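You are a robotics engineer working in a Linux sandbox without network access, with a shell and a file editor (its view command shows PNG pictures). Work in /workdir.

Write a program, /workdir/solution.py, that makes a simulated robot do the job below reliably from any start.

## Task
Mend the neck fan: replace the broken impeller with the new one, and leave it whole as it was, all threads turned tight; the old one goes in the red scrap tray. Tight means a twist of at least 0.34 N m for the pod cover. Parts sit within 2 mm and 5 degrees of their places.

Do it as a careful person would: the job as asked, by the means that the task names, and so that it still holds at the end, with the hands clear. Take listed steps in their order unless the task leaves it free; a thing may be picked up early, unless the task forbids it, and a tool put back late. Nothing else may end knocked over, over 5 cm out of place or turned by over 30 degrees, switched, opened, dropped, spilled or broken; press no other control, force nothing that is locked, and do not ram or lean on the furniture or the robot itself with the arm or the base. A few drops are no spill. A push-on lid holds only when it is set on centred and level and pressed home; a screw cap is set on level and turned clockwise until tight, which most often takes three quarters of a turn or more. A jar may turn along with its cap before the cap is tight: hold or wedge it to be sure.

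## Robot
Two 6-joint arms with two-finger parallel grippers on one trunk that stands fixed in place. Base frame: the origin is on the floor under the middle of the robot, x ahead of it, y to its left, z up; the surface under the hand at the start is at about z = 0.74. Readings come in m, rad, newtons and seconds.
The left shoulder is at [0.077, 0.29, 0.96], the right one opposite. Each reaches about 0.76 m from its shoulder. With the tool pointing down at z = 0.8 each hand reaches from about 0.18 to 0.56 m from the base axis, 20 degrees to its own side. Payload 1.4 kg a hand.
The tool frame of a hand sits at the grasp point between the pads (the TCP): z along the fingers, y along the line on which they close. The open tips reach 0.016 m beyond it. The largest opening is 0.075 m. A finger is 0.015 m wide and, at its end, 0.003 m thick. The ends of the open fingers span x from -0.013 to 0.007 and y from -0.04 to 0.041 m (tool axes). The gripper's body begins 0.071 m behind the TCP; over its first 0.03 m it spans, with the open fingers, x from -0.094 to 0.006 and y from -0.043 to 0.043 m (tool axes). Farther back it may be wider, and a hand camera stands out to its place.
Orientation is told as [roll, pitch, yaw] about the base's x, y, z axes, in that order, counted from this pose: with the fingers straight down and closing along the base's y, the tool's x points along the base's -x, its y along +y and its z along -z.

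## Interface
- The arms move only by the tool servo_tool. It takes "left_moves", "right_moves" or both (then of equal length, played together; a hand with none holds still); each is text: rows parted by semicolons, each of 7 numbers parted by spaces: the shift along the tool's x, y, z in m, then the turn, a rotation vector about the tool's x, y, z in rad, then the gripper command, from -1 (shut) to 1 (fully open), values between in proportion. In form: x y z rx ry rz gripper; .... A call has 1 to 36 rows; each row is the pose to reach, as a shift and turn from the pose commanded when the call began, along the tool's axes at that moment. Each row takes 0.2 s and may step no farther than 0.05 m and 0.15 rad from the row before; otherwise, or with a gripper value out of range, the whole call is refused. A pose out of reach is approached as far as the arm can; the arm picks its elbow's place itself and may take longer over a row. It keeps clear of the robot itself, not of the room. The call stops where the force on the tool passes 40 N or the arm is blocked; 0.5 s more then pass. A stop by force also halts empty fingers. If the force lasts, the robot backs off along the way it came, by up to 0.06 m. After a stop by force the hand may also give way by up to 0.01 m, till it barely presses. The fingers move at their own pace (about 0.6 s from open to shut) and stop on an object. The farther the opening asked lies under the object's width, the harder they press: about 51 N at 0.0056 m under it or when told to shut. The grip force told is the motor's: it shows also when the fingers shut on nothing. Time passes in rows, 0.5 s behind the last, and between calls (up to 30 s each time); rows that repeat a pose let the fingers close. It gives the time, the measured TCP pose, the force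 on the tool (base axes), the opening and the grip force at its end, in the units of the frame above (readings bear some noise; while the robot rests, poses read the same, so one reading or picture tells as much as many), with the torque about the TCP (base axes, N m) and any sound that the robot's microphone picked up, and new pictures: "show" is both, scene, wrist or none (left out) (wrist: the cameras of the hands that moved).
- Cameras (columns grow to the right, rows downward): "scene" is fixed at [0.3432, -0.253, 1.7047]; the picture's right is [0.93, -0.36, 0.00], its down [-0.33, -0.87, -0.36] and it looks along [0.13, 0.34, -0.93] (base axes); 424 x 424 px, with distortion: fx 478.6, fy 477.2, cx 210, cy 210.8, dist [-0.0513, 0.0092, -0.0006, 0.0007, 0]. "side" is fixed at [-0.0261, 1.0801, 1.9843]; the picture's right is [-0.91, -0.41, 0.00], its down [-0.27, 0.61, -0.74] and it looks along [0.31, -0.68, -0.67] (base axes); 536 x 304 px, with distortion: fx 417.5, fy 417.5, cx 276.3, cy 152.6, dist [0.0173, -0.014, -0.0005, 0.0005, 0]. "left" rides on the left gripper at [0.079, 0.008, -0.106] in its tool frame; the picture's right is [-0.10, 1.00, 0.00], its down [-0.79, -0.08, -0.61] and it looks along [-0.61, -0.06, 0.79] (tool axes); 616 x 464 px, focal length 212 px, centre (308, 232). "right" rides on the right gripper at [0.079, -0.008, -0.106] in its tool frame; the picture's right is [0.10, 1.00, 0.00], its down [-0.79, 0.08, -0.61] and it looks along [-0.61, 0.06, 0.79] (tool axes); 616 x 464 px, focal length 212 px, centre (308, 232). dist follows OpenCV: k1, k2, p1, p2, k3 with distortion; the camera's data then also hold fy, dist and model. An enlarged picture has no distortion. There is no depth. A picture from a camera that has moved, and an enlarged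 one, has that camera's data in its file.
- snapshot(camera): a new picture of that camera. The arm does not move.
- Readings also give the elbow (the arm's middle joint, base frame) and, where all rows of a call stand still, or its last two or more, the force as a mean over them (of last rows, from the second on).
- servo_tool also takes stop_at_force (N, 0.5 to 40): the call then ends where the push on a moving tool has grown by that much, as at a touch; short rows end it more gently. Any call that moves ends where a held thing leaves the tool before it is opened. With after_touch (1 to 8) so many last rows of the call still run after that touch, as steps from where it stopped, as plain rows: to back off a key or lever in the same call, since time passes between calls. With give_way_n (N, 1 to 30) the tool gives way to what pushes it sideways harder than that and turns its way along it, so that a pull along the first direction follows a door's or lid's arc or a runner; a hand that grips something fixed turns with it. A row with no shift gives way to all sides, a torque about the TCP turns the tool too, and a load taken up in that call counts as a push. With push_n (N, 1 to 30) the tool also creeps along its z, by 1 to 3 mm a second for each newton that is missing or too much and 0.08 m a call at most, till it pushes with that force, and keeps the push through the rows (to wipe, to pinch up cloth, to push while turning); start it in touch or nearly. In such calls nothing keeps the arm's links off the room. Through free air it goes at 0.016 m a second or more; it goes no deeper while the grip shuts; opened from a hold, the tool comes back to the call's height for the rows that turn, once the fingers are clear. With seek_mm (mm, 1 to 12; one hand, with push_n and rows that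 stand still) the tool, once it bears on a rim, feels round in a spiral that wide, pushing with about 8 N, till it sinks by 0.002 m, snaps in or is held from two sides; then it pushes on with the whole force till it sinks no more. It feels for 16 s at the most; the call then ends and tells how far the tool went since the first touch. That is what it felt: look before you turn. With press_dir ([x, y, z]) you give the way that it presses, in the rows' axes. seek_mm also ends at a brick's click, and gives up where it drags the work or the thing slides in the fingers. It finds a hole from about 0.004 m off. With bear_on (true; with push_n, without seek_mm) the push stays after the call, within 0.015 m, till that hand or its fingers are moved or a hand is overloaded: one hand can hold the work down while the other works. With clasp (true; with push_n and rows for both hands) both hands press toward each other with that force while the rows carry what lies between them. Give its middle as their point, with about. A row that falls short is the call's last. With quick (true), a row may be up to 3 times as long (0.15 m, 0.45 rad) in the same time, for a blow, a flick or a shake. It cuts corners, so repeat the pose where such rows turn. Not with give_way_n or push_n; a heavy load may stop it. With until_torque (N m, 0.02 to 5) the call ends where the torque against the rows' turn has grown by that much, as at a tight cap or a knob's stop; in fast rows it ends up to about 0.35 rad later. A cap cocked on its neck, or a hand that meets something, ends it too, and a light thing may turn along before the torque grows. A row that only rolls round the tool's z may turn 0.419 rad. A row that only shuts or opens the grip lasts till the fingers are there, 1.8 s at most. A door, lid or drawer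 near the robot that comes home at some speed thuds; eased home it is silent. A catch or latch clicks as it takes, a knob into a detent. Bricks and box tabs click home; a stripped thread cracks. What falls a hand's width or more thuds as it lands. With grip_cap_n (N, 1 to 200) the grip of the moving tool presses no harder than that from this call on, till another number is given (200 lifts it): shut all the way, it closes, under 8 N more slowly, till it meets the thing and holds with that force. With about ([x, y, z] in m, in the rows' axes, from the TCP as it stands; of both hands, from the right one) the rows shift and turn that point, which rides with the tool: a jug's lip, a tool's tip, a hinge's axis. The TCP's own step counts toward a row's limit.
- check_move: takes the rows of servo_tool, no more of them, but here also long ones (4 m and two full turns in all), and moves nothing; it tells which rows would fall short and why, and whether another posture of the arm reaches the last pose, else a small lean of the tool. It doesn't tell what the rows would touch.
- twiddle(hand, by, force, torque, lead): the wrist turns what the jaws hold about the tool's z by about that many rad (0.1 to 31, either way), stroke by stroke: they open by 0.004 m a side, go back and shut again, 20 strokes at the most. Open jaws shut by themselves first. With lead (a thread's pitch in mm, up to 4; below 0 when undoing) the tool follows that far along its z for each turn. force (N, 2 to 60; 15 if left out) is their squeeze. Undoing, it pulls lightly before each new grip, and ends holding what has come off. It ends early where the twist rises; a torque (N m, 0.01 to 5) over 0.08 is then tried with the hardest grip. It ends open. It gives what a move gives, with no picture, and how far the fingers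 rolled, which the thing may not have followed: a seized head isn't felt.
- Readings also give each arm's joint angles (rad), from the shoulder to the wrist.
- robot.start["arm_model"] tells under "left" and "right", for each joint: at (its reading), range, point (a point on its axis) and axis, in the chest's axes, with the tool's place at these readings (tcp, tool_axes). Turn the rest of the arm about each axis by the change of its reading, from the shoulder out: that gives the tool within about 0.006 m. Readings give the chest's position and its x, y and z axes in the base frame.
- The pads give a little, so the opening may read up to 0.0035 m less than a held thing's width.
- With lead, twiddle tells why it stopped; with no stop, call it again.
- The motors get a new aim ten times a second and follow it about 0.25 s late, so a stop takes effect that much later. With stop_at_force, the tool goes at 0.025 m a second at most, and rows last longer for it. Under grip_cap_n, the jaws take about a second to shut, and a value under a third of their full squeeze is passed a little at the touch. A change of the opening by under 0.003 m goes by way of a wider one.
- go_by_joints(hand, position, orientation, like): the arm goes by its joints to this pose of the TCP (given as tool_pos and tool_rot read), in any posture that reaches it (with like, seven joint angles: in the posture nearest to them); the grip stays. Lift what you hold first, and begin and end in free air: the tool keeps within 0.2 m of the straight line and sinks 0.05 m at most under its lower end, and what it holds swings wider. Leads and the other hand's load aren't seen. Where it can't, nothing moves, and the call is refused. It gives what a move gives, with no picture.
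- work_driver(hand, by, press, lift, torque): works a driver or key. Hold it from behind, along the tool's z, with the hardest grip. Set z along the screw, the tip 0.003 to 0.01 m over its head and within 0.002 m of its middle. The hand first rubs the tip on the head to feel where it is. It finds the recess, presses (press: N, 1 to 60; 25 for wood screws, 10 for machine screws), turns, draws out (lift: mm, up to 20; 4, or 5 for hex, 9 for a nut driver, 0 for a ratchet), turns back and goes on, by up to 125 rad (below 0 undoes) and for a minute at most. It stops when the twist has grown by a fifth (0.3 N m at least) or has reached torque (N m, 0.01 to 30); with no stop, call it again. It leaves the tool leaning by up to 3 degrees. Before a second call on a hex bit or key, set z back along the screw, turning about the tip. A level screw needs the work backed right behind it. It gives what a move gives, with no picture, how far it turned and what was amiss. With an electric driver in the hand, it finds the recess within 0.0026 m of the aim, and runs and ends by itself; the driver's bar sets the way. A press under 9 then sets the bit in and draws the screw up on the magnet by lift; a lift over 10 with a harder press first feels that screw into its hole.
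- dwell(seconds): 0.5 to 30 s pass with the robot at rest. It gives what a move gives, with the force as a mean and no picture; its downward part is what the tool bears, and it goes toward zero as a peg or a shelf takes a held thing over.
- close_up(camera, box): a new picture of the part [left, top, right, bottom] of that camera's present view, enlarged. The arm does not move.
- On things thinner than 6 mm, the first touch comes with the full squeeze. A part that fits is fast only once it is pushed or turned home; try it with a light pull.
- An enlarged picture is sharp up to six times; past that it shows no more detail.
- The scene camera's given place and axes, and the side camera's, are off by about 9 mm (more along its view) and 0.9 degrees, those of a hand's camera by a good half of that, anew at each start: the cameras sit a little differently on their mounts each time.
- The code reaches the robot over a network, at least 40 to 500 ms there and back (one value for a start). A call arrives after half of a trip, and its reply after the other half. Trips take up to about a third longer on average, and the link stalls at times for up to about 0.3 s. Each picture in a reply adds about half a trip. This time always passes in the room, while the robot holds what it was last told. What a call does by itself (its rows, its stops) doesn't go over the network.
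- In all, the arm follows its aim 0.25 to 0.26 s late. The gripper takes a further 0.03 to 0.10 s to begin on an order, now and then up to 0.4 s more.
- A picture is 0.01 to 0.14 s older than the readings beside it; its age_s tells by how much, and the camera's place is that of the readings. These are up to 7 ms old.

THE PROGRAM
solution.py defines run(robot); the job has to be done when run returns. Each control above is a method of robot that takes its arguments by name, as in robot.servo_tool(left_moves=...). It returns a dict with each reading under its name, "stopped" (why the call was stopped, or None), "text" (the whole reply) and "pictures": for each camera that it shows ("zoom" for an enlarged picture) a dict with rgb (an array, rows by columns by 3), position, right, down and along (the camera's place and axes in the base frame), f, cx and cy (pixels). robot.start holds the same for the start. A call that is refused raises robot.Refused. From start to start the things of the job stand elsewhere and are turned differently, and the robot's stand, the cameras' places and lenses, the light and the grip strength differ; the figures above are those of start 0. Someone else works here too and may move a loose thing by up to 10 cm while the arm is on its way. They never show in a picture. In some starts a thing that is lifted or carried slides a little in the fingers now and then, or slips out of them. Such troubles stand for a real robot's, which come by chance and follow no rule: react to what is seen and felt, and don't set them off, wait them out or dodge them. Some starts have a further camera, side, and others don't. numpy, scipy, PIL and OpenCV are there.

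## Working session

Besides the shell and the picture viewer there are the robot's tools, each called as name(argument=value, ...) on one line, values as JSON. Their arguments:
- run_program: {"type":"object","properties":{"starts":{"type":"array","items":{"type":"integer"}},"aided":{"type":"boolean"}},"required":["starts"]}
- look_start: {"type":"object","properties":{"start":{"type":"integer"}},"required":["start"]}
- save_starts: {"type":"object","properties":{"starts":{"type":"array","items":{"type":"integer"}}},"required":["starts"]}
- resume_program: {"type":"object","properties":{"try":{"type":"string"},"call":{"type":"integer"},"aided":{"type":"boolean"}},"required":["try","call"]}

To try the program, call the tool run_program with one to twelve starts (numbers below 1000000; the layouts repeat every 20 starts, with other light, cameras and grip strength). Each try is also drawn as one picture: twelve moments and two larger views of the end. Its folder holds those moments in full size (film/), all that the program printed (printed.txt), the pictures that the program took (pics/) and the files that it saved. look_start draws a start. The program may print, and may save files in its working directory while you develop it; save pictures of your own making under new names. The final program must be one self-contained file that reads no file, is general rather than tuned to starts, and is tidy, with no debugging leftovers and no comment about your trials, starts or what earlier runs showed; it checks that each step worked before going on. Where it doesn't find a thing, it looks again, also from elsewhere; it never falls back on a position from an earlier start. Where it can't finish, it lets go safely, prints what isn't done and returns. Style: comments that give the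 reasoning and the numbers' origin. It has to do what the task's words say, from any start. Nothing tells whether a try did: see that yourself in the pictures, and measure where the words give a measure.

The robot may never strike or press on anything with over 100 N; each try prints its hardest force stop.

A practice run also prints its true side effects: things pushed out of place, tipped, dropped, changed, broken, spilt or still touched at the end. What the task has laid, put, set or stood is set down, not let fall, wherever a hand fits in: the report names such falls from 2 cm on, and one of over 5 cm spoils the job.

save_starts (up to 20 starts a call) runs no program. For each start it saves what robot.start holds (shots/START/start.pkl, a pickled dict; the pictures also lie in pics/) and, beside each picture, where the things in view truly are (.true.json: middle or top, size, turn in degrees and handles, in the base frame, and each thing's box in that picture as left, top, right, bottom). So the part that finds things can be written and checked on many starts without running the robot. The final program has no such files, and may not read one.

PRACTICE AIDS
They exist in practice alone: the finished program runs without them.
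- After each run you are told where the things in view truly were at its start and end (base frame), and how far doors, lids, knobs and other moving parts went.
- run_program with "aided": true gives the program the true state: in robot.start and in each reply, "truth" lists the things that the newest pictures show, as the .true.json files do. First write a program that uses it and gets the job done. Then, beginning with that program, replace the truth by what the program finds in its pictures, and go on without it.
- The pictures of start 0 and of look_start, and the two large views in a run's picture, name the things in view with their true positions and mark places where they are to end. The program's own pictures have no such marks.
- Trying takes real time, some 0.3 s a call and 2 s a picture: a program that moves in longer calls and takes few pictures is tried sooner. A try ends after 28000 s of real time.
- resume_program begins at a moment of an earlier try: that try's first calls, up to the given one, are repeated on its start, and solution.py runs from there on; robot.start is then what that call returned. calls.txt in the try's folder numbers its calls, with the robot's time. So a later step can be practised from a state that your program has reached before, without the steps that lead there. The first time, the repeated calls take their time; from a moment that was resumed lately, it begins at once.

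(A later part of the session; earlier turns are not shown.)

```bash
    def __init__(s, robot): s.r = robot; s.n = 0; s.start = robot.start; s.Refused = robot.Refused; s.last = {}; s.truth = {}; Counter.now = s
    def __getattr__(s, k):
        def f(**kw):
            s.n += 1; r = s.last = getattr(s.r, k)(**kw)
            if r.get('pictures'): s.truth = r
            odd = [l[:140] for l in r['text'].split('\n') if not l.startswith(('left_', 'right_', 'chest', 't:', 'left joints', 'right joints', 'truth', 'picture', 'zoom', 'left:', 'right:', 'scene:'))]
            if odd and k == 'servo_tool': note('!', *odd)
            return r
        return f
_log = []
def note(*a, draw=None, plan=None, arm=None):
    c = Counter.now
    if not _log: _log.append(open('log.txt', 'w')); os.makedirs('d', exist_ok=True)
    if arm is not None: a = a + ('| F', arm.force, 'Mz', arm.twist, 'w', arm.width)
    if draw and len(draw) > 1 and a[0] in ('pod', 'locate', 'new seat', 'knob seat'): a = a + ('|', tt(c.truth, 'pod cover', 'retaining knob', 'broken impeller', 'new impeller', 'neck fan body'))
    print(c.n, 't%.0f' % c.last.get('t', 0), *[round(x, 4) if isinstance(x, float) else x for x in a], file=_log[0], flush=True)
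    if draw:
        v = draw[0]; _draw('d/%03d_%s.jpg' % (c.n, a[0].replace(' ', '_')), v, draw[1:])
        pickle.dump(dict(data=dict(rgb=v.rgb.astype(np.uint8), f=v.focal[0], fy=v.focal[1], cx=v.centre[0] + .5, cy=v.centre[1] + .5, right=v.camera[:3, 0], down=v.camera[:3, 1], along=v.camera[:3, 2], position=v.camera[:3, 3]), white=v.white, hidden=np.packbits(v.hidden), place=getattr(draw[-1], 'place', None), truth=c.truth.get('truth')), open('d/%03d_%s.pkl' % (c.n, a[0].replace(' ', '_')), 'wb'))
    if plan:
        bare, cost = plan; im = np.dstack([bare * 120, bare * 120, np.isfinite(cost) * 255]).astype(np.uint8); im[np.unravel_index(cost.argmin(), cost.shape)] = 255
        cv2.imwrite('d/%03d_%s.png' % (c.n, a[0]), im[::-1, ::-1])
def save(name, job):
    r = job.robot; job.robot = None
    for a in job.arms: a.robot = None
    for v in job.views: v.gradients.clear()
    import copy
    def plain(o): return dict(o.__dict__)
    st = dict(n=r.n, job={k: v for k, v in job.__dict__.items() if k not in ('arms', 'parts', 'cover', 'knob', 'old', 'new', 'views')}, arms=[{k: (v.name if k == 'held' and v else v) for k, v in a.__dict__.items()} for a in job.arms], parts=[{k: v for k, v in p.__dict__.items() if k == 'place' or k.startswith('state')} for p in job.parts],
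              views=[(v.rgb.astype(np.uint8), v.focal, v.centre, v.camera, v.white, v.hidden) for v in job.views])
    pickle.dump(st, open(name + '.pkl', 'wb')); job.robot = r
    for a in job.arms: a.robot = r
    note('CHECKPOINT', name)
def load(path, robot):
    st = pickle.load(open(path, 'rb')); robot.n = st['n']; real = robot.start
    robot.start = pickle.load(open('/workdir/shots/0/start.pkl', 'rb')); job = Job(robot); robot.start = real
    job.__dict__.update(st['job']); job.robot = robot
    for p, d in zip(job.parts, st['parts']): p.__dict__.update(d)
    for a, d in zip(job.arms, st['arms']):
        a.__dict__.update(d); a.robot = robot; a.held = next((p for p in job.parts if p.name == a.held), None)
    for rgb, f, c, cam, w, h in st['views']:
        v = View(dict(rgb=rgb, f=f[0], fy=f[1], cx=c[0] + .5, cy=c[1] + .5, right=cam[:3, 0], down=cam[:3, 1], along=cam[:3, 2], position=cam[:3, 3]), w); v.hidden = h; job.views.append(v)
    return job
def unpack(path):
    e = pickle.load(open(path, 'rb')); v = View(e['data'], e['white']); v.hidden = np.unpackbits(e['hidden'])[:v.hidden.size].reshape(v.hidden.shape); return v, e
EOF
cat > dev/r1.py <<'EOF'
def run(robot):
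    job = Job(Counter(robot))
    for k, step in enumerate((job.get_ready, job.take_cover_off, job.take_knob_off, job.scrap_old, job.fit_new, job.fit_knob)):
        try: step()
        except Trouble as e: print(step.__name__, e); return
        save('c%d' % k, job)
EOF
cat > dev/build.sh <<'EOF'
cd /workdir; cat src/[1-4]?_*.py dev/dbg.py dev/$1.py > solution.py; python3 -m pyflakes solution.py 2>/dev/null; python3 -c "import ast;ast.parse(open('solution.py').read())"
EOF
sh dev/build.sh r1; python3 - <<'EOF'
exec(open('/workdir/solution.py').read())
class R:
    start=pickle.load(open('/workdir/shots/5/start.pkl','rb'))
j=Job(R)
for pod in ((.505,.073),(.455,.123),(.455,-.027),(.505,-.077),(.505,.023)):
    j.pod=np.r_[pod,SHOULDER]; t=time.time()
    a,l,s=j.cover_arm(); print(pod,a.side,round(l/DEG),np.array(s)/DEG,time.time()-t, j.choose(j.knob,j.pod,arms=j.arms[:1])[1]/DEG)
for a in j.arms: print(a.reaches(hand_at(0.26, 1.2 * a.foot[1], 0.94, 0, 10 * DEG)))
EOF
```

```text
(0.505, 0.073) left 20 [-67.03  12.97] 0.18080663681030273 28.0
(0.455, 0.123) left 20 [-64.14  15.86] 0.1761016845703125 28.0
(0.455, -0.027) right 20 [-5.35 74.65] 0.2025151252746582 20.0
(0.505, -0.077) right 20 [-13.39  66.61] 0.17044544219970703 20.0
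(0.505, 0.023) left 20 [-71.9   8.1] 0.21106767654418945 20.0
True
True
```

```bash
cd /workdir; ls; wc -l src/* dev/*; cat src/10_math.py src/20_view.py
```

```text
dev
old
pics
runs
shots
solution.py
src
start0
v
     87 src/10_math.py
    179 src/20_view.py
    161 src/25_models.py
     87 src/27_plan.py
    230 src/30_arm.py
    504 src/40_job.py
      0 dev/__pycache__
     16 dev/b1.py
     22 dev/b2.py
     83 dev/b3.py
     25 dev/b4.py
     83 dev/b5.py
     34 dev/ba1.pkl
     38 dev/base.py
      1 dev/build.sh
     65 dev/dbg.py
     16 dev/e1.py
     16 dev/e2.py
     13 dev/e3.py
     15 dev/e4.py
     33 dev/e5.py
     17 dev/f1.py
     54 dev/f2.py
     10 dev/g1.py
     14 dev/g2.py
     13 dev/g3.py
     10 dev/g4.py
     19 dev/h1.py
     23 dev/h2.py
     16 dev/h3.py
     13 dev/k2.py
     38 dev/kin.py
     40 dev/lib.py
     10 dev/mont.py
     19 dev/p1.py
     13 dev/p2.py
      6 dev/r1.py
     26 dev/vis0.py
     87 dev/x0.py
     26 dev/x1.py
     22 dev/x2.py
     19 dev/x3.py
     17 dev/x4.py
     32 dev/x5.py
     17 dev/x6.py
     30 dev/x7.py
   2299 total
import cv2
import numpy as np
from scipy import ndimage
from scipy.spatial.transform import Rotation

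MM = 0.001
DEG = np.pi / 180
UP = np.array([0.0, 0.0, 1.0])
FINGERS_DOWN = np.diag([-1.0, 1.0, -1.0])  # the tool's axes at roll = pitch = yaw = 0
inv = np.linalg.inv
norm = np.linalg.norm


# ---------------------------------------------------------------- poses (4 x 4 matrices)

def turn(vector):
    return cv2.Rodrigues(np.asarray(vector, float).reshape(3, 1))[0]


def turn_vector(rotation):
    return Rotation.from_matrix(rotation).as_rotvec()


def pose(rotation=None, place=None):
    result = np.eye(4)
    if rotation is not None:
        result[:3, :3] = rotation
    if place is not None:
        result[:3, 3] = place
    return result


def shift(x, y, z):
    return pose(place=(x, y, z))


def upright(x, y, z, yaw=0.0):
    return pose(turn((0, 0, yaw)), (x, y, z))


def nudge(step):
    """The pose that six numbers stand for: a rotation vector, then a shift."""
    return pose(turn(step[:3]), step[3:6])


def gap(start, end):
    """The nudge that leads from one pose to another, in the first one's axes."""
    between = inv(start) @ end
    return np.r_[turn_vector(between[:3, :3]), between[:3, 3]]


def apply(matrix, points):
    return np.asarray(points, float) @ matrix[:3, :3].T + matrix[:3, 3]


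def tilt_of(matrix):
    return float(np.arccos(np.clip(matrix[2, 2], -1, 1)))


def yaw_of(matrix):
    return float(np.arctan2(matrix[1, 0] - matrix[0, 1], matrix[0, 0] + matrix[1, 1]))


def wrap(angle):
    return (angle + np.pi) % (2 * np.pi) - np.pi


def line(start, end, step=0.03, swing=0.12):
    """Poses along the straight way from start (left out) to end."""
    way = gap(start, end)
    count = int(max(1, np.ceil(norm(way[3:]) / step), np.ceil(norm(way[:3]) / swing)))
    return [start @ nudge(way * k / count) for k in range(1, count + 1)]


class Trouble(Exception):
    """A step that could not be done."""



class Slipped(Trouble):
    """The part in a hand has left it."""

    def __init__(self, arm):
        super().__init__("the %s slipped out of the fingers" % arm.held.name)
        self.arm, self.part = arm, arm.held
        self.part.place = (arm.tool @ arm.grasp)[:3, 3]
        arm.held = None

# ---------------------------------------------------------------- pictures and outline fitting

class View:
    """A picture with its lens, and with colours measured against the grey bench."""

    def __init__(self, data, white=None):
        self.rgb = np.asarray(data["rgb"], np.float32)
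        self.size = np.array(self.rgb.shape[1::-1])
        self.focal = np.array([data["f"], data.get("fy", data["f"])])
        self.centre = np.array([data["cx"], data["cy"]]) - 0.5  # pixel k's middle is at k + 0.5
        self.dist = np.asarray(data.get("dist", np.zeros(5)), float)
        left, _, right = np.linalg.svd(np.c_[data["right"], data["down"], data["along"]])
        self.camera = pose(left @ right, data["position"])
        self.hidden = np.zeros(self.rgb.shape[:2], np.uint8)  # where the hand, or what it holds, is in the way
        self.gradients = {}
        self.balance(self.find_white() if white is None else white)

    def balance(self, white):
        self.white = white
        self.even = self.rgb / white  # the bench is about (1, 1, 1) here
        self.warm, self.grey, self.cool = (np.ascontiguousarray(self.even[..., k]) for k in range(3))
        self.red = np.log((self.warm + 0.03) / (self.grey + 0.03))
        self.yellow = np.log((self.grey + 0.03) / (self.cool + 0.03))
        self.plain = (np.abs(self.red) < 0.17) & (np.abs(self.yellow) < 0.17) & (self.grey > 0.35)
        self.scarlet = (self.red > 0.7) & (self.red > 0.55 + 2.5 * self.yellow) & (self.yellow > -0.1)
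        self.brown = (self.red > 0.25) & (self.yellow > 0.03) & ~self.scarlet
        self.pink = (self.red > 0.17) & (self.yellow <= 0.03) & ~self.scarlet

    def find_white(self):
        """The commonest pale colour on the bench top before the robot, which is the bench's own."""
        x, y = np.mgrid[0.25:0.62:0.005, -0.3:0.3:0.005]
        pixels = self.pixels(apply(inv(self.camera), np.c_[x.ravel(), y.ravel(), np.full(x.size, BENCH)]))
        columns, rows = np.int32(pixels[self.holds(pixels)]).T
        dots = self.rgb[rows, columns] + 1
        dots = dots[(dots.min(1) > 60) & (dots.max(1) < 250) & (dots.max(1) < 1.6 * dots.min(1))]
        if len(dots) < 50:
            return np.full(3, 160, np.float32)
        hue = np.log(dots[:, [0, 2]] / dots[:, [1]])
        counts, first, second = np.histogram2d(*hue.T, bins=50, range=[[-0.5, 0.5]] * 2)
        i, j = np.unravel_index(np.argmax(ndimage.gaussian_filter(counts, 1)), counts.shape)
        return np.median(dots[norm(hue - [first[i] + 0.01, second[j] + 0.01], axis=1) < 0.06], axis=0)

    def pixels(self, points):
        """Where points given in the camera's axes fall in the picture."""
        flat = points[..., :2] / np.maximum(points[..., 2:], 1e-3)
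        if self.dist.any():
            k1, k2, p1, p2, k3 = self.dist
            x, y = flat[..., 0], flat[..., 1]
            r2 = np.minimum(x * x + y * y, 1.5)
            radial = 1 + r2 * (k1 + r2 * (k2 + r2 * k3))
            flat = np.stack([x * radial + 2 * p1 * x * y + p2 * (r2 + 2 * x * x),
                             y * radial + 2 * p2 * x * y + p1 * (r2 + 2 * y * y)], -1)
        return flat * self.focal + self.centre

    def holds(self, pixels, margin=4):
        return ((pixels > margin) & (pixels < self.size - 1 - margin)).all(-1)

    def hide(self, points):
        """Marks the outline of a convex thing with these corners as hidden."""
        pixels = self.pixels(apply(inv(self.camera), points)).clip(-20000, 20000)
        hull = cv2.convexHull(np.int32(pixels.round()))
        cv2.fillConvexPoly(self.hidden, hull, 1)
        cv2.polylines(self.hidden, [hull], True, 1, 5)

    def directions(self, channel, blur):
        """The channel's gradient, scaled to about 1 on every clear edge, with a border of zeros."""
        key = (id(channel), round(blur, 1))
        if key not in self.gradients:
            smooth = cv2.GaussianBlur(np.log(channel + 0.1), (0, 0), blur)
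            across, down = cv2.Sobel(smooth, -1, 1, 0), cv2.Sobel(smooth, -1, 0, 1)
            scale = (self.hidden == 0) / (np.hypot(across, down) + 0.25 / blur)
            self.gradients[key] = np.pad(across * scale, 1), np.pad(down * scale, 1)
        return self.gradients[key]


def sample(channel, pixels):
    return ndimage.map_coordinates(np.asarray(channel, np.float32), [pixels[..., 1], pixels[..., 0]],
                                   order=1, mode="nearest")


class Curve:
    """Points on an outline of a model, each with the way along it and the way out of it."""

    def __init__(self, points, along, out):
        self.points, self.along, self.out = points, along, out

    def __add__(self, other):
        return Curve(np.r_[self.points, other.points], np.r_[self.along, other.along], np.r_[self.out, other.out])

    def __getitem__(self, keep):
        return Curve(self.points[keep], self.along[keep], self.out[keep])

    def project(self, view, to_camera):
        """Pixels of the points, and the outward normals in the picture."""
        at = view.pixels(apply(to_camera, self.points))
        along = view.pixels(apply(to_camera, self.points + 1e-4 * self.along)) - at
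        out = view.pixels(apply(to_camera, self.points + 1e-4 * self.out)) - at
        normals = np.c_[along[:, 1], -along[:, 0]]
        normals *= (np.sign((normals * out).sum(1)) / (norm(normals, axis=1) + 1e-12))[:, None]
        return at, normals


def ring(radius, height, count, x=0.0, y=0.0):
    angles = np.arange(count) * 2 * np.pi / count
    out = np.c_[np.cos(angles), np.sin(angles), 0 * angles]
    return Curve(radius * out + [x, y, height], np.cross(UP, out), out)


def stroke(start, end, out, count, spare=0.1):
    start, end = np.array(start, float), np.array(end, float)
    points = start + np.linspace(spare, 1 - spare, count)[:, None] * (end - start)
    return Curve(points, np.tile((end - start) / norm(end - start), (count, 1)), np.tile(np.array(out, float), (count, 1)))


class Edges:
    """For each point of a curve, the strongest step of a channel within reach (pixels) of it.

    sign is 1 where the channel grows outward, -1 where it falls, and 0 where it may do either."""

    def __init__(self, view, to_camera, curve, channel, sign, reach, blur=0.7):
        at, self.normals = curve.project(view, to_camera)
        self.view, self.points = view, curve.points
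        steps = np.arange(-reach - 1.5, reach + 1.51, 0.25)
        profile = sample(channel, at[:, None] + steps[None, :, None] * self.normals[:, None])
        slope = 4 * ndimage.gaussian_filter1d(profile, 4 * blur, axis=1, order=1, mode="nearest")
        slope = slope * sign if sign else np.abs(slope)
        best = 6 + np.argmax(slope[:, 6:-6], axis=1)
        before, peak, after = (slope[np.arange(len(best)), best + k] for k in (-1, 0, 1))
        fine = np.clip((before - after) / (2 * (before - 2 * peak + after) - 1e-9), -1, 1)
        self.found = at + (steps[best] + 0.25 * fine)[:, None] * self.normals
        seen = (apply(to_camera, self.points)[:, 2] > 0.02) & view.holds(at) & (sample(view.hidden, at) == 0)
        self.shown = int(seen.sum())
        self.strength = np.where(seen & view.holds(self.found) & (peak >= before) & (peak >= after), peak, 0)

    def beside(self, channel, distance):
        """The channel so many pixels outside (below 0: inside) of each edge."""
        return sample(channel, self.found + distance * self.normals)

    def keep(self, good):
        self.points, self.found, self.normals = self.points[good], self.found[good], self.normals[good]
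        self.strength = self.strength[good]
        return self

    def misses(self, to_camera):
        return ((self.view.pixels(apply(to_camera, self.points)) - self.found) * self.normals).sum(1)


class Fit:
    """Moves a model until its outlines lie on the edges of a picture.

    place(x) is the model's pose in the camera for the unknowns x, which start at 0 and have the
    covariance given; find(pose, reach) gives lists of Edges. The reach shrinks step by step."""

    NOISE = 0.5  # pixels; single edges scatter by 0.15, but neighbours err alike

    def __init__(self, place, covariance, find, reaches, start=None):
        prior = inv(covariance)
        x = np.zeros(len(prior)) if start is None else np.array(start, float)
        for reach in reaches:
            self.edges = find(place(x), reach)
            for _ in range(3):
                miss = self.misses(place(x))
                slope = np.array([(self.misses(place(x + d)) - miss) / 1e-6 for d in 1e-6 * np.eye(len(x))]).T
                weight = 1 / (1 + (miss / max(0.35, reach / 4)) ** 2) / max(self.NOISE, reach / 6) ** 2
                self.information = slope.T @ (slope * weight[:, None])
                x -= np.linalg.solve(self.information + prior, slope.T @ (weight * miss) + prior @ x)
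        self.x, self.pose = x, place(x)
        self.covariance = inv(self.information + prior)
        self.hits = [int((np.abs(edges.misses(self.pose)) < 0.7).sum()) for edges in self.edges]
        self.share = sum(self.hits) / max(1, sum(edges.shown for edges in self.edges))

    def misses(self, to_camera):
        return np.concatenate([edges.misses(to_camera) for edges in self.edges])


def spread(*sigmas):
    return np.diag(np.square(sigmas))
wc: dev/__pycache__: Is a directory
```

```bash
cd /workdir; cat src/25_models.py src/27_plan.py
```

```text
# ---------------------------------------------------------------- what things look like
# All sizes were measured by fitting these outlines to close-ups taken from several sides.

BENCH = 0.740
BOARD_TOP = 0.746
TRAY_FLOOR, TRAY_RIM, TRAY_SIZE = 0.744, 0.770, (0.12, 0.10)
# The fan's axes: origin on the floor midway between the pods, x toward the bow of the neck band.
BOARD_X, BOARD_Y = (-0.0396, 0.1741), 0.1017
SCREW_INSET, SCREW_RADIUS = 0.00574, 0.0031
POD_Y, BOW_X, TAG_X = 0.062, 0.087, 0.078
# A pod's axes: origin in the middle of the shoulder on which its cover sits.
SHOULDER = 0.768
NECK_TOP, SHAFT_TOP = 3 * MM, 6 * MM
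FAN_TOP = 0.792


def arc(eye, radius, height, least=-2, most=2, count=80):
    """The part of a level circle that faces the eye by so much (1: nearest, -1: farthest)."""
    curve = ring(radius, height, count)
    facing = curve.out[:, :2] @ eye[:2] / norm(eye[:2])
    return curve[(facing > least) & (facing < most)]


def flanks(eye, radius, low, high, count):
    """The two lines at which the eye's rays graze an upright cylinder."""
    toward, aside = np.arctan2(eye[1], eye[0]), np.arccos(min(1, radius / norm(eye[:2])))
    outs = [np.array([np.cos(angle), np.sin(angle), 0]) for angle in (toward - aside, toward + aside)]
    first, second = (stroke(radius * out + low * UP, radius * out + high * UP, out, count) for out in outs)
    return first + second


# A thing's marks are its outlines as seen from an eye: (curve, channel, sign of the step outward).
# Faces that look up are lit better than walls are, which gives the signs on things of one colour.

def pod_marks(view, eye):
    return [(arc(eye, 25.1 * MM, NECK_TOP, -0.1), view.warm, 1),
            (arc(eye, 27.2 * MM, NECK_TOP, 0.3), view.warm, -1),
            (arc(eye, 27.2 * MM, 0, 0.5), view.warm, 1),
            (arc(eye, 30 * MM, 0, -0.4), view.warm, -1),
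            (arc(eye, 30 * MM, -20.3 * MM, 0.35), view.cool, -1),
            (flanks(eye, 30 * MM, -12 * MM, 0, 8), view.cool, -1)]


def cover_marks(view, eye):
    return [(ring(7.5 * MM, 24.1 * MM, 40), view.grey, -1), (ring(22.9 * MM, 24 * MM, 100), view.grey, 1)]


def impeller_marks(view, eye):
    return [(ring(17.5 * MM, 24 * MM, 90), view.grey, 1), (ring(20 * MM, 24 * MM, 70), view.grey, -1)]


def knob_marks(view, eye):
    # The far outline passes from the foot of the 1 mm chamfer to its top where the rays graze it.
    graze = -(eye[2] - 21 * MM) / norm(eye[:2])
    outline = (arc(eye, 6.5 * MM, 0, 0.1, count=60) + flanks(eye, 6.5 * MM, 0, 20 * MM, 14)
               + arc(eye, 6.5 * MM, 20 * MM, graze, 0, 60) + arc(eye, 5.5 * MM, 21 * MM, most=graze, count=60))
    return [(outline, view.warm, 1)]


def sweep(view, marks, to_camera, axes, span, step):
    """Slides a thing along two of its axes: the shift at which its marks lie best on edges, and a score."""
    steps = np.arange(-span, span + step / 2, step)
    shifts = np.zeros((len(steps) ** 2, 3))
    shifts[:, axes] = np.stack(np.meshgrid(steps, steps), -1).reshape(-1, 2)
    moves = np.float32(shifts @ to_camera[:3, :3].T)
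    blur = max(0.7, round(0.5 * step * view.focal[0] / max(to_camera[2, 3], 0.05)))
    total, count = 0, 0
    for curve, channel, sign in marks(view, inv(to_camera)[:3, 3]):
        curve = curve[::2]
        normals = np.float32(curve.project(view, to_camera)[1])
        pixels = view.pixels(np.float32(apply(to_camera, curve.points)) + moves[:, None])
        columns, rows = np.int32(np.clip(pixels + 1.5, 0, view.size + 1)).transpose(2, 0, 1)
        across, down = (field[rows, columns] for field in view.directions(channel, blur))
        # An edge that runs another way counts against the mark, so mere texture scores nothing.
        agree = sign * (across * normals[:, 0] + down * normals[:, 1])
        agree -= np.abs(across * normals[:, 1] - down * normals[:, 0])
        total, count = total + agree.clip(-0.3, 1).sum(1), count + len(normals)
    return shifts[np.argmax(total)], total.max() / count


def fit_thing(view, marks, guess, doubt, axes=(0, 1), span=8 * MM):
    """Fits a thing's pose, from a guess that is good to span along two of its axes."""
    to_camera = inv(view.camera) @ guess
    offset = sweep(view, marks, to_camera, axes, span, max(0.5 * MM, span / 20))[0]

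    def find(placed, reach):
        found = [Edges(view, placed, curve, channel, sign, reach, 1.0)
                 for curve, channel, sign in marks(view, inv(placed)[:3, 3])]
        return [edges.keep(edges.strength > 0.012) for edges in found]

    fit = Fit(lambda x: to_camera @ nudge(x), doubt, find, (7, 5, 3, 2), start=np.r_[0, 0, 0, offset])
    fit.place = view.camera @ fit.pose
    return fit


def finger_outline(opening):
    """Both fingers' outline as the hand's camera sees it: outer edge, end, and the pad's far edge."""
    curves = []
    for side in (1, -1):
        for start, end, out, count in (((7, 3.0, 15), (7, 7.5, -11.1), (0, 1, 0), 14),
                                       ((7, 0.6, 16.1), (7, 2.4, 16.1), (0, 0, 1), 4),
                                       ((6, 0, 16), (-5.1, 0, 16), (0, -1, 0), 8),
                                       ((-5.1, 0, 16), (-27.2, 0.4, -10), (0, -1, 0), 12)):
            start, end = ((np.array(point) * MM + [0, opening / 2, 0]) * [1, side, 1] for point in (start, end))
            curves.append(stroke(start, end, np.multiply(out, [1, side, 1]), count, 0.12))
    return sum(curves[1:], curves[0])


def hand_solids(opening):
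    """The corners of convex solids that enclose the gripper, in the tool's axes."""
    def section(back, thick, z):
        return [(x * MM, opening / 2 + y * MM, z * MM) for x in (7, back) for y in (0, thick)]

    finger = [np.array(section(-5, 3, 16) + section(-28, 7.5, -11)),
              np.array(section(-28, 7.5, -11) + section(-80, 30, -66))]
    body = np.array([(x, y, z) for x in (7, -94) for y in (-48, 48) for z in (-64, -150)]) * MM
    return finger + [solid * [1, -1, 1] for solid in finger] + [body]


def fit_mount(view, mount, opening):
    """The camera's true seat on the hand, from where the fingers stand in its picture."""
    outline = finger_outline(opening)
    light = view.even.max(2)
    shade = np.log(light + 0.06)

    def find(to_camera, reach):
        edges = Edges(view, to_camera, outline, shade if reach > 5 else light, 1, reach, 1.0)
        return [edges.keep((edges.strength > 0.04) & (edges.beside(light, -3) < 0.6))]

    return Fit(lambda x: nudge(x) @ inv(mount), spread(*[0.25 * DEG] * 3, *[6 * MM] * 3), find, (45, 30, 15, 8, 4, 2))


def board_finder(view):
    """Finds the board's four edges and its corner screws."""
    corners = np.array([(BOARD_X[0], -BOARD_Y), (BOARD_X[0], BOARD_Y), (BOARD_X[1], BOARD_Y), (BOARD_X[1], -BOARD_Y)])
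    outward = np.array([(-1, 0), (0, 1), (1, 0), (0, -1)], float)
    brown, bench = np.float32(view.brown), np.float32(view.plain)
    screws = [ring(SCREW_RADIUS, BOARD_TOP + 0.7 * MM, 12, *(corners[k] - SCREW_INSET * (outward[k] + outward[k - 1])))
              for k in range(4)]
    screws = sum(screws[1:], screws[0])

    def find(to_camera, reach):
        eye, result = inv(to_camera)[:2, 3], []
        for k in range(4):
            # Where the board's flank shows, its lower edge makes the outline.
            z = BENCH if (eye - corners[k]) @ outward[k] > 0 else BOARD_TOP
            side = stroke((*corners[k], z), (*corners[(k + 1) % 4], z), (*outward[k], 0), 50, 0.03)
            if reach > 4:
                edges = Edges(view, to_camera, side, bench - brown, 1, reach, 1.5)
            else:
                edges = Edges(view, to_camera, side, view.grey, 1, reach)
            result.append(edges.keep((edges.strength > (0.25 if reach > 4 else 0.035))
                                     & (edges.beside(brown, -4) > 0.5) & (edges.beside(bench, 3) > 0.5)))
        if reach < 4:
            edges = Edges(view, to_camera, screws, view.grey, -1, 1.5, 0.5)
            result.append(edges.keep((edges.strength > 0.05) & (edges.beside(brown, 2) > 0.5)))
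        return result

    return find


# ---------------------------------------------------------------- the bench seen from above

CELL = 3 * MM
GRID_X, GRID_Y = np.arange(0.15, 0.80, CELL), np.arange(-0.55, 0.55, CELL)
GRID = np.stack(np.meshgrid(GRID_X, GRID_Y, indexing="ij"), -1)


def from_above(view, channel, height):
    """A channel laid on the level plane at this height, and which cells the picture shows."""
    points = apply(inv(view.camera), np.dstack([GRID, np.full(GRID.shape[:2], height)]))
    pixels = view.pixels(points).astype(np.float32)
    shown = (points[..., 2] > 0.03) & view.holds(pixels, 1)

    def lay(picture):
        return cv2.remap(picture.astype(np.float32), pixels[..., 0], pixels[..., 1], cv2.INTER_LINEAR)

    shown &= lay(view.hidden) < 0.1
    return lay(channel) * shown, shown


def match_plan(layers, template, size, yaws):
    """The place and yaw at which template(x, y), a weight for each layer, scores best; 1 is a full match."""
    steps = np.arange(-round(size / CELL), round(size / CELL) + 1) * CELL
    x, y = np.meshgrid(steps, steps, indexing="ij")
    best = (-1, None)
    for yaw in yaws:
        weights = np.float32(template(x * np.cos(yaw) + y * np.sin(yaw), y * np.cos(yaw) - x * np.sin(yaw)))
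        score = sum(cv2.filter2D(np.float32(layer), -1, weight, borderType=cv2.BORDER_CONSTANT)
                    for layer, weight in zip(layers, weights)) / weights.max(0).clip(0).sum()
        if score.max() > best[0]:
            best = (float(score.max()), upright(*GRID[np.unravel_index(score.argmax(), score.shape)], 0, yaw))
    return best


def search_board(view):
    """The brown board with the pink band and the two grey covers on it: (score, the fan's axes)."""
    middle = np.mean(BOARD_X)

    def template(x, y):
        x = x + middle
        out = np.maximum(np.abs(x - middle) - np.ptp(BOARD_X) / 2, np.abs(y) - BOARD_Y)
        cover = np.hypot(x, np.abs(y) - POD_Y)
        band = np.where(x > 0, np.abs(np.hypot(np.maximum(x - BOW_X, 0), y) - POD_Y), 1)
        bare = (out < 0) & (cover > 0.036) & (band > 0.02)
        around = (out > 0.003) & (out < 0.02)
        return [1.0 * bare - around - (band < 0.008), 1.0 * ((band < 0.012) & (cover > 0.03)) - bare - around,
                1.0 * (cover < 0.025) - bare]

    layers = [from_above(view, view.brown, BOARD_TOP)[0], from_above(view, view.pink, 0.775)[0],
              from_above(view, view.plain & (view.grey < 0.9), FAN_TOP)[0]]
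    yaw = yaw_of(match_plan(layers, template, 0.18, np.arange(-180, 180, 12) * DEG)[1])
    score, place = match_plan(layers, template, 0.18, yaw + np.arange(-8, 9, 2) * DEG)
    return score, place @ shift(-middle, 0, 0)


def search_tray(view):
    """The red tray: (score, its axes). Its footprint is what is red at its rim's height and at its foot's."""
    (rim, rim_shown), (foot, foot_shown) = (from_above(view, view.scarlet, z) for z in (TRAY_RIM - MM, BENCH + 2 * MM))
    other = np.maximum(rim_shown - rim, foot_shown - foot)

    def template(x, y):
        out = np.maximum(np.abs(x) - TRAY_SIZE[0] / 2, np.abs(y) - TRAY_SIZE[1] / 2)
        return [1.0 * (out < 0) - ((out > 0.004) & (out < 0.02)), -1.0 * (out < -0.004)]

    return match_plan([rim * foot, other], template, 0.11, np.arange(0, 180, 10) * DEG)


def bare_bench(view):
    """The pixels that show the empty bench: its colour, and no edge sharper than a shadow's."""
    smooth = cv2.GaussianBlur(np.log(view.grey + 0.05), (0, 0), 1)
    steep = np.hypot(cv2.Sobel(smooth, -1, 1, 0), cv2.Sobel(smooth, -1, 0, 1)) / 8 > 0.045
    return view.plain & ~ndimage.binary_closing(steep, iterations=3)


def likely_places(view, marks, heights):
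    """Where in a wide view an upright thing with these marks may stand, best first; heights(x, y) is the ground's."""
    found = []
    for x in np.arange(0.24, 0.72, 0.06):
        for y in np.arange(-0.42, 0.43, 0.06):
            middle = np.array([x, y, heights(x, y)])
            to_camera = inv(view.camera) @ shift(*middle)
            if 0.08 < to_camera[2, 3] and norm(to_camera[:3, 3]) < 0.6 and view.holds(view.pixels(to_camera[:3, 3]), -20):
                offset, score = sweep(view, marks, to_camera, (0, 1), 0.03, 1.2 * MM)
                found.append((score, middle + offset))
    return sorted(found, key=lambda entry: -entry[0])
```

```bash
cd /workdir; cat src/30_arm.py
```

```text
# ---------------------------------------------------------------- the arms

JOINTS = [0, 1, 3, 4, 5, 6]  # the third of the seven readings is a joint that never moves
OPENING = 0.075
PLAY = 0.12 * DEG  # a joint's play: the tool lies about 1 mm off, by the way that it last moved


def hand_at(x, y, z, yaw, lean):
    """The tool pose that puts the fingertips' lowest corner here, the fingers pointing outward by lean."""
    return upright(x, y, z, yaw) @ pose(turn((0, -lean, 0)) @ FINGERS_DOWN) @ shift(-7 * MM, 0, -16 * MM)


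def raised(matrix, height):
    return shift(0, 0, height) @ matrix


class Arm:
    """One arm, moved in true poses.

    The readings are off by degrees. Nearly all of that is a fixed offset in each joint, so the true
    tool pose is taken as  shift(base) . chain(readings + offsets) . nudge(tool),  and these fifteen
    numbers are fitted to every pose at which the hand's camera has seen the fan's board."""

    PRIOR = np.r_[np.array([2, 1.5, 1.5, 2.5, 2.5, 3.5]) * DEG, 0.02, 0.02, 0.003, [0.4 * DEG] * 3, [0.8 * MM] * 3]

    def __init__(self, robot, side):
        self.robot, self.side = robot, side
        model = robot.start["arm_model"][side]
        self.zero = np.array(model["at"])[JOINTS]
        self.limits = np.array(model["range"])[JOINTS]
        self.pivots = np.array(model["point"])[JOINTS]
        self.axes = np.array(model["axis"])[JOINTS]
        self.axes /= norm(self.axes, axis=1)[:, None]
        self.chest = pose(np.array(robot.start["chest axes"]).T, robot.start["chest position"])
        left, _, right = np.linalg.svd(np.array(model["tool_axes"]).T)
        self.home = pose(left @ right, model["tcp"])
        self.foot = apply(self.chest, self.pivots[0])[:2]
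        self.errors = np.zeros(15)
        self.doubt = np.diag(self.PRIOR ** 2)
        self.sightings = []
        self.take(robot.start)
        self.command = self.read
        self.trust = 1
        self.grip = 1.0
        self.mount = inv(self.read) @ View(robot.start["pictures"][side]).camera
        self.white = None
        self.parked = False
        self.held, self.grasp = None, None  # the part in the fingers, and its pose in the tool's axes

    def take(self, reply):
        self.reply = reply
        rotation = Rotation.from_euler("xyz", reply[self.side + "_tool_rot"]).as_matrix() @ FINGERS_DOWN
        self.read = pose(rotation, reply[self.side + "_tool_pos"])
        # The pose is told more finely than the joint angles are, so the angles are solved from it.
        self.joints = self.solve(self.read, np.array(reply[self.side + "_joint angles"])[JOINTS])[0]
        self.width = reply[self.side + "_grip_width"]
        self.force = np.array(reply[self.side + "_contact_force"])
        self.twist = reply[self.side + "_moment"][2]
        self.stopped = reply.get("stopped")

    def chain(self, joints):
        """The tool's pose, and how each joint nudges it (6 x 6, in the tool's axes)."""
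        link, axes, pivots = self.chest, [], []
        for axis, pivot, angle in zip(self.axes, self.pivots, joints - self.zero):
            axes.append(link[:3, :3] @ axis)
            pivots.append(apply(link, pivot))
            rotation = turn(axis * angle)
            link = link @ pose(rotation, pivot - rotation @ pivot)
        tool = link @ self.home
        axes = np.array(axes)
        levers = np.cross(axes, tool[:3, 3] - np.array(pivots))
        return tool, np.c_[axes @ tool[:3, :3], levers @ tool[:3, :3]].T

    def solve(self, goal, seed):
        """Joint angles for a tool pose, and whether they reach it."""
        joints, scale = np.array(seed, float), np.array([0.2, 0.2, 0.2, 1, 1, 1])
        for _ in range(25):
            tool, slope = self.chain(joints)
            miss, slope = gap(tool, goal) * scale, slope * scale[:, None]
            if norm(miss) < 1e-5:
                return joints, True
            step = np.linalg.solve(slope.T @ slope + 1e-6 * np.eye(6), slope.T @ miss)
            joints = np.clip(joints + step * min(1, 0.5 / np.abs(step).max()), *self.limits.T)
        return joints, False

    def true_pose(self, joints, errors=None):
        """The true tool pose at these readings, and its slope with the fifteen errors."""
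        errors = self.errors if errors is None else errors
        tool, slope = self.chain(joints + errors[:6])
        by_base = np.r_[np.zeros((3, 3)), tool[:3, :3].T]
        return shift(*errors[6:9]) @ tool @ nudge(errors[9:]), np.c_[slope, by_base, np.eye(6)]

    def readings_for(self, goal, seed):
        joints, reached = self.solve(shift(*-self.errors[6:9]) @ goal @ inv(nudge(self.errors[9:])), seed + self.errors[:6])
        return joints - self.errors[:6], reached

    @property
    def tool(self):
        return self.true_pose(self.joints)[0]

    @staticmethod
    def scatter(slope):
        """Covariance of the tool's pose that the fifteen errors do not explain."""
        return PLAY ** 2 * slope[:, :6] @ slope[:, :6].T + spread(*[0.1 * DEG] * 3, *[0.3 * MM] * 3)

    def expect(self):
        tool, slope = self.true_pose(self.joints)
        return tool, slope @ self.doubt @ slope.T + self.scatter(slope)

    def learn(self, tool, information):
        """Fits the errors anew, with this sighting of the tool's true pose among the last forty."""
        self.sightings = self.sightings[-39:] + [(self.joints, tool, inv(information + 1e-3 * np.eye(6)))]
        for _ in range(3):
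            total = np.diag(self.PRIOR ** -2.0)
            pull = -total @ self.errors
            for joints, seen, covariance in self.sightings:
                tool, slope = self.true_pose(joints)
                miss, weight = gap(tool, seen), inv(covariance + self.scatter(slope))
                if len(self.sightings) > 3:
                    weight = weight / (1 + miss @ weight @ miss / 40)
                total, pull = total + slope.T @ weight @ slope, pull + slope.T @ weight @ miss
            self.doubt = inv(total)
            self.errors = self.errors + self.doubt @ pull

    def heading(self, place):
        """The yaw at which the fingers point straight away from the arm's foot."""
        return float(np.arctan2(place[1] - self.foot[1], place[0] - self.foot[0]))

    def reaches(self, *tools):
        """Whether the arm reaches these poses with 15 mm to spare, short of its joints' stops."""
        for tool in tools:
            heading = self.heading(tool[:3, 3])
            joints, reached = self.readings_for(upright(0, 0, 0, heading) @ shift(15 * MM, 0, 0)
                                                @ upright(0, 0, 0, -heading) @ tool, self.zero)
            if not reached or (np.abs(joints[:, None] - self.limits).min(1)[3:] < 5 * DEG).any():
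                return False
        return True

    def move(self, way, rest=1, free=True, **options):
        """Goes through true tool poses, a row each, and repeats the last row rest times.

        Rows count from the robot's last command, which is not told. self.command is the reading at
        which that command lets the arm rest, and every move through free air corrects it."""
        rows, last, seed = [], self.command, self.joints
        for goal in way:
            seed, reached = self.readings_for(goal, seed)
            if not reached:
                raise Trouble("a pose is out of the %s arm's reach" % self.side)
            rows += line(last, self.chain(seed)[0], 0.045, 0.14)
            last = rows[-1]
        rows += [last] * rest
        self.stopped = None
        while rows and not self.stopped:
            batch, rows = rows[:36], rows[36:]
            text = "; ".join(" ".join("%.6f" % value for value in (*step[3:], *step[:3], self.grip))
                             for step in (gap(self.command, row) for row in batch))
            self.take(self.robot.servo_tool(**{self.side + "_moves": text}, **options))
            self.command = batch[-1]
        self.parked = False
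        miss = gap(self.command, self.read)
        if self.stopped or "push_n" in options:
            self.command, self.trust = self.read, 0
        elif free and way:
            self.trust = min(self.trust + 1, 3) if norm(miss[3:]) < 4 * MM else 1
            self.command = self.command @ nudge(miss / self.trust)
        if self.held and self.width < self.held.radius:
            raise Slipped(self)

    def go(self, goal, step=0.03):
        """Goes straight to a pose through free air, and makes sure that it is there."""
        for _ in range(3):
            self.move(line(self.tool, goal, step))
            if norm(gap(self.tool, goal)[3:]) < 5 * MM:
                return
            if self.stopped and norm(self.force) > 25:
                break
        raise Trouble("the %s hand is held up on its way" % self.side)

    def travel(self, goal, height):
        """Goes up, across with the tool's middle at this height or more, and down."""
        start = self.tool
        first, second = (raised(end, max(0, height - end[2, 3])) for end in (start, goal))
        way = line(start, first, 0.015) + [first] + line(first, second) + [second] + line(second, goal, 0.015)
        self.move(way)
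        if norm(gap(self.tool, goal)[3:]) > 5 * MM:
            self.go(raised(self.tool, max(0, height - self.tool[2, 3])))
            self.go(second)
            self.go(goal)

    def aside(self, distance):
        """A shift across the arm's heading, which its first joint makes alone."""
        heading = self.heading(self.tool[:3, 3])
        return shift(-distance * np.sin(heading), distance * np.cos(heading), 0)

    def settle(self, goal):
        """Comes to a pose from above and from one side, so that play and friction always lie the same way."""
        back = self.aside(-3.5 * MM) @ raised(goal, 4 * MM)
        self.move(line(self.tool, back, 0.015) + [back, raised(goal, 3 * MM), goal])

    def press(self, force, rows=5, **options):
        down = [float(value) for value in self.read[:3, :3].T @ -UP]
        self.move([], rest=rows, push_n=force, press_dir=down, **options)

    def open(self, width=OPENING):
        self.held, self.grip = None, 2 * width / OPENING - 1
        self.move([], rest=2)

    def shut(self, force):
        self.grip = -1.0
        self.move([], rest=4, grip_cap_n=force)

    def heard(self, sound):
        return any(row.startswith("heard") and sound in row for row in self.reply["text"].splitlines())

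    def look(self, point=None, radius=None):
        """The hand camera's whole view, or a close-up that shows so much round a point."""
        if point is None:
            self.take(self.robot.snapshot(camera=self.side))
        else:
            x, y, depth = apply(inv(self.tool @ self.mount), point)
            half = np.clip(212 * radius / depth, 39, 231) * np.array([616 / 464, 1])  # 39: six times enlarged
            middle = np.clip(212 * np.array([x, y]) / depth + [308, 232], half, [616, 464] - half)
            box = [float(value) for value in (*(middle - half), *(middle + half))]
            self.take(self.robot.close_up(camera=self.side, box=box))
        view = View(self.reply["pictures"][self.side if point is None else "zoom"], self.white)
        view.camera = self.tool @ self.mount
        for solid in hand_solids(self.width):
            view.hide(apply(self.tool, solid))
        return view
```

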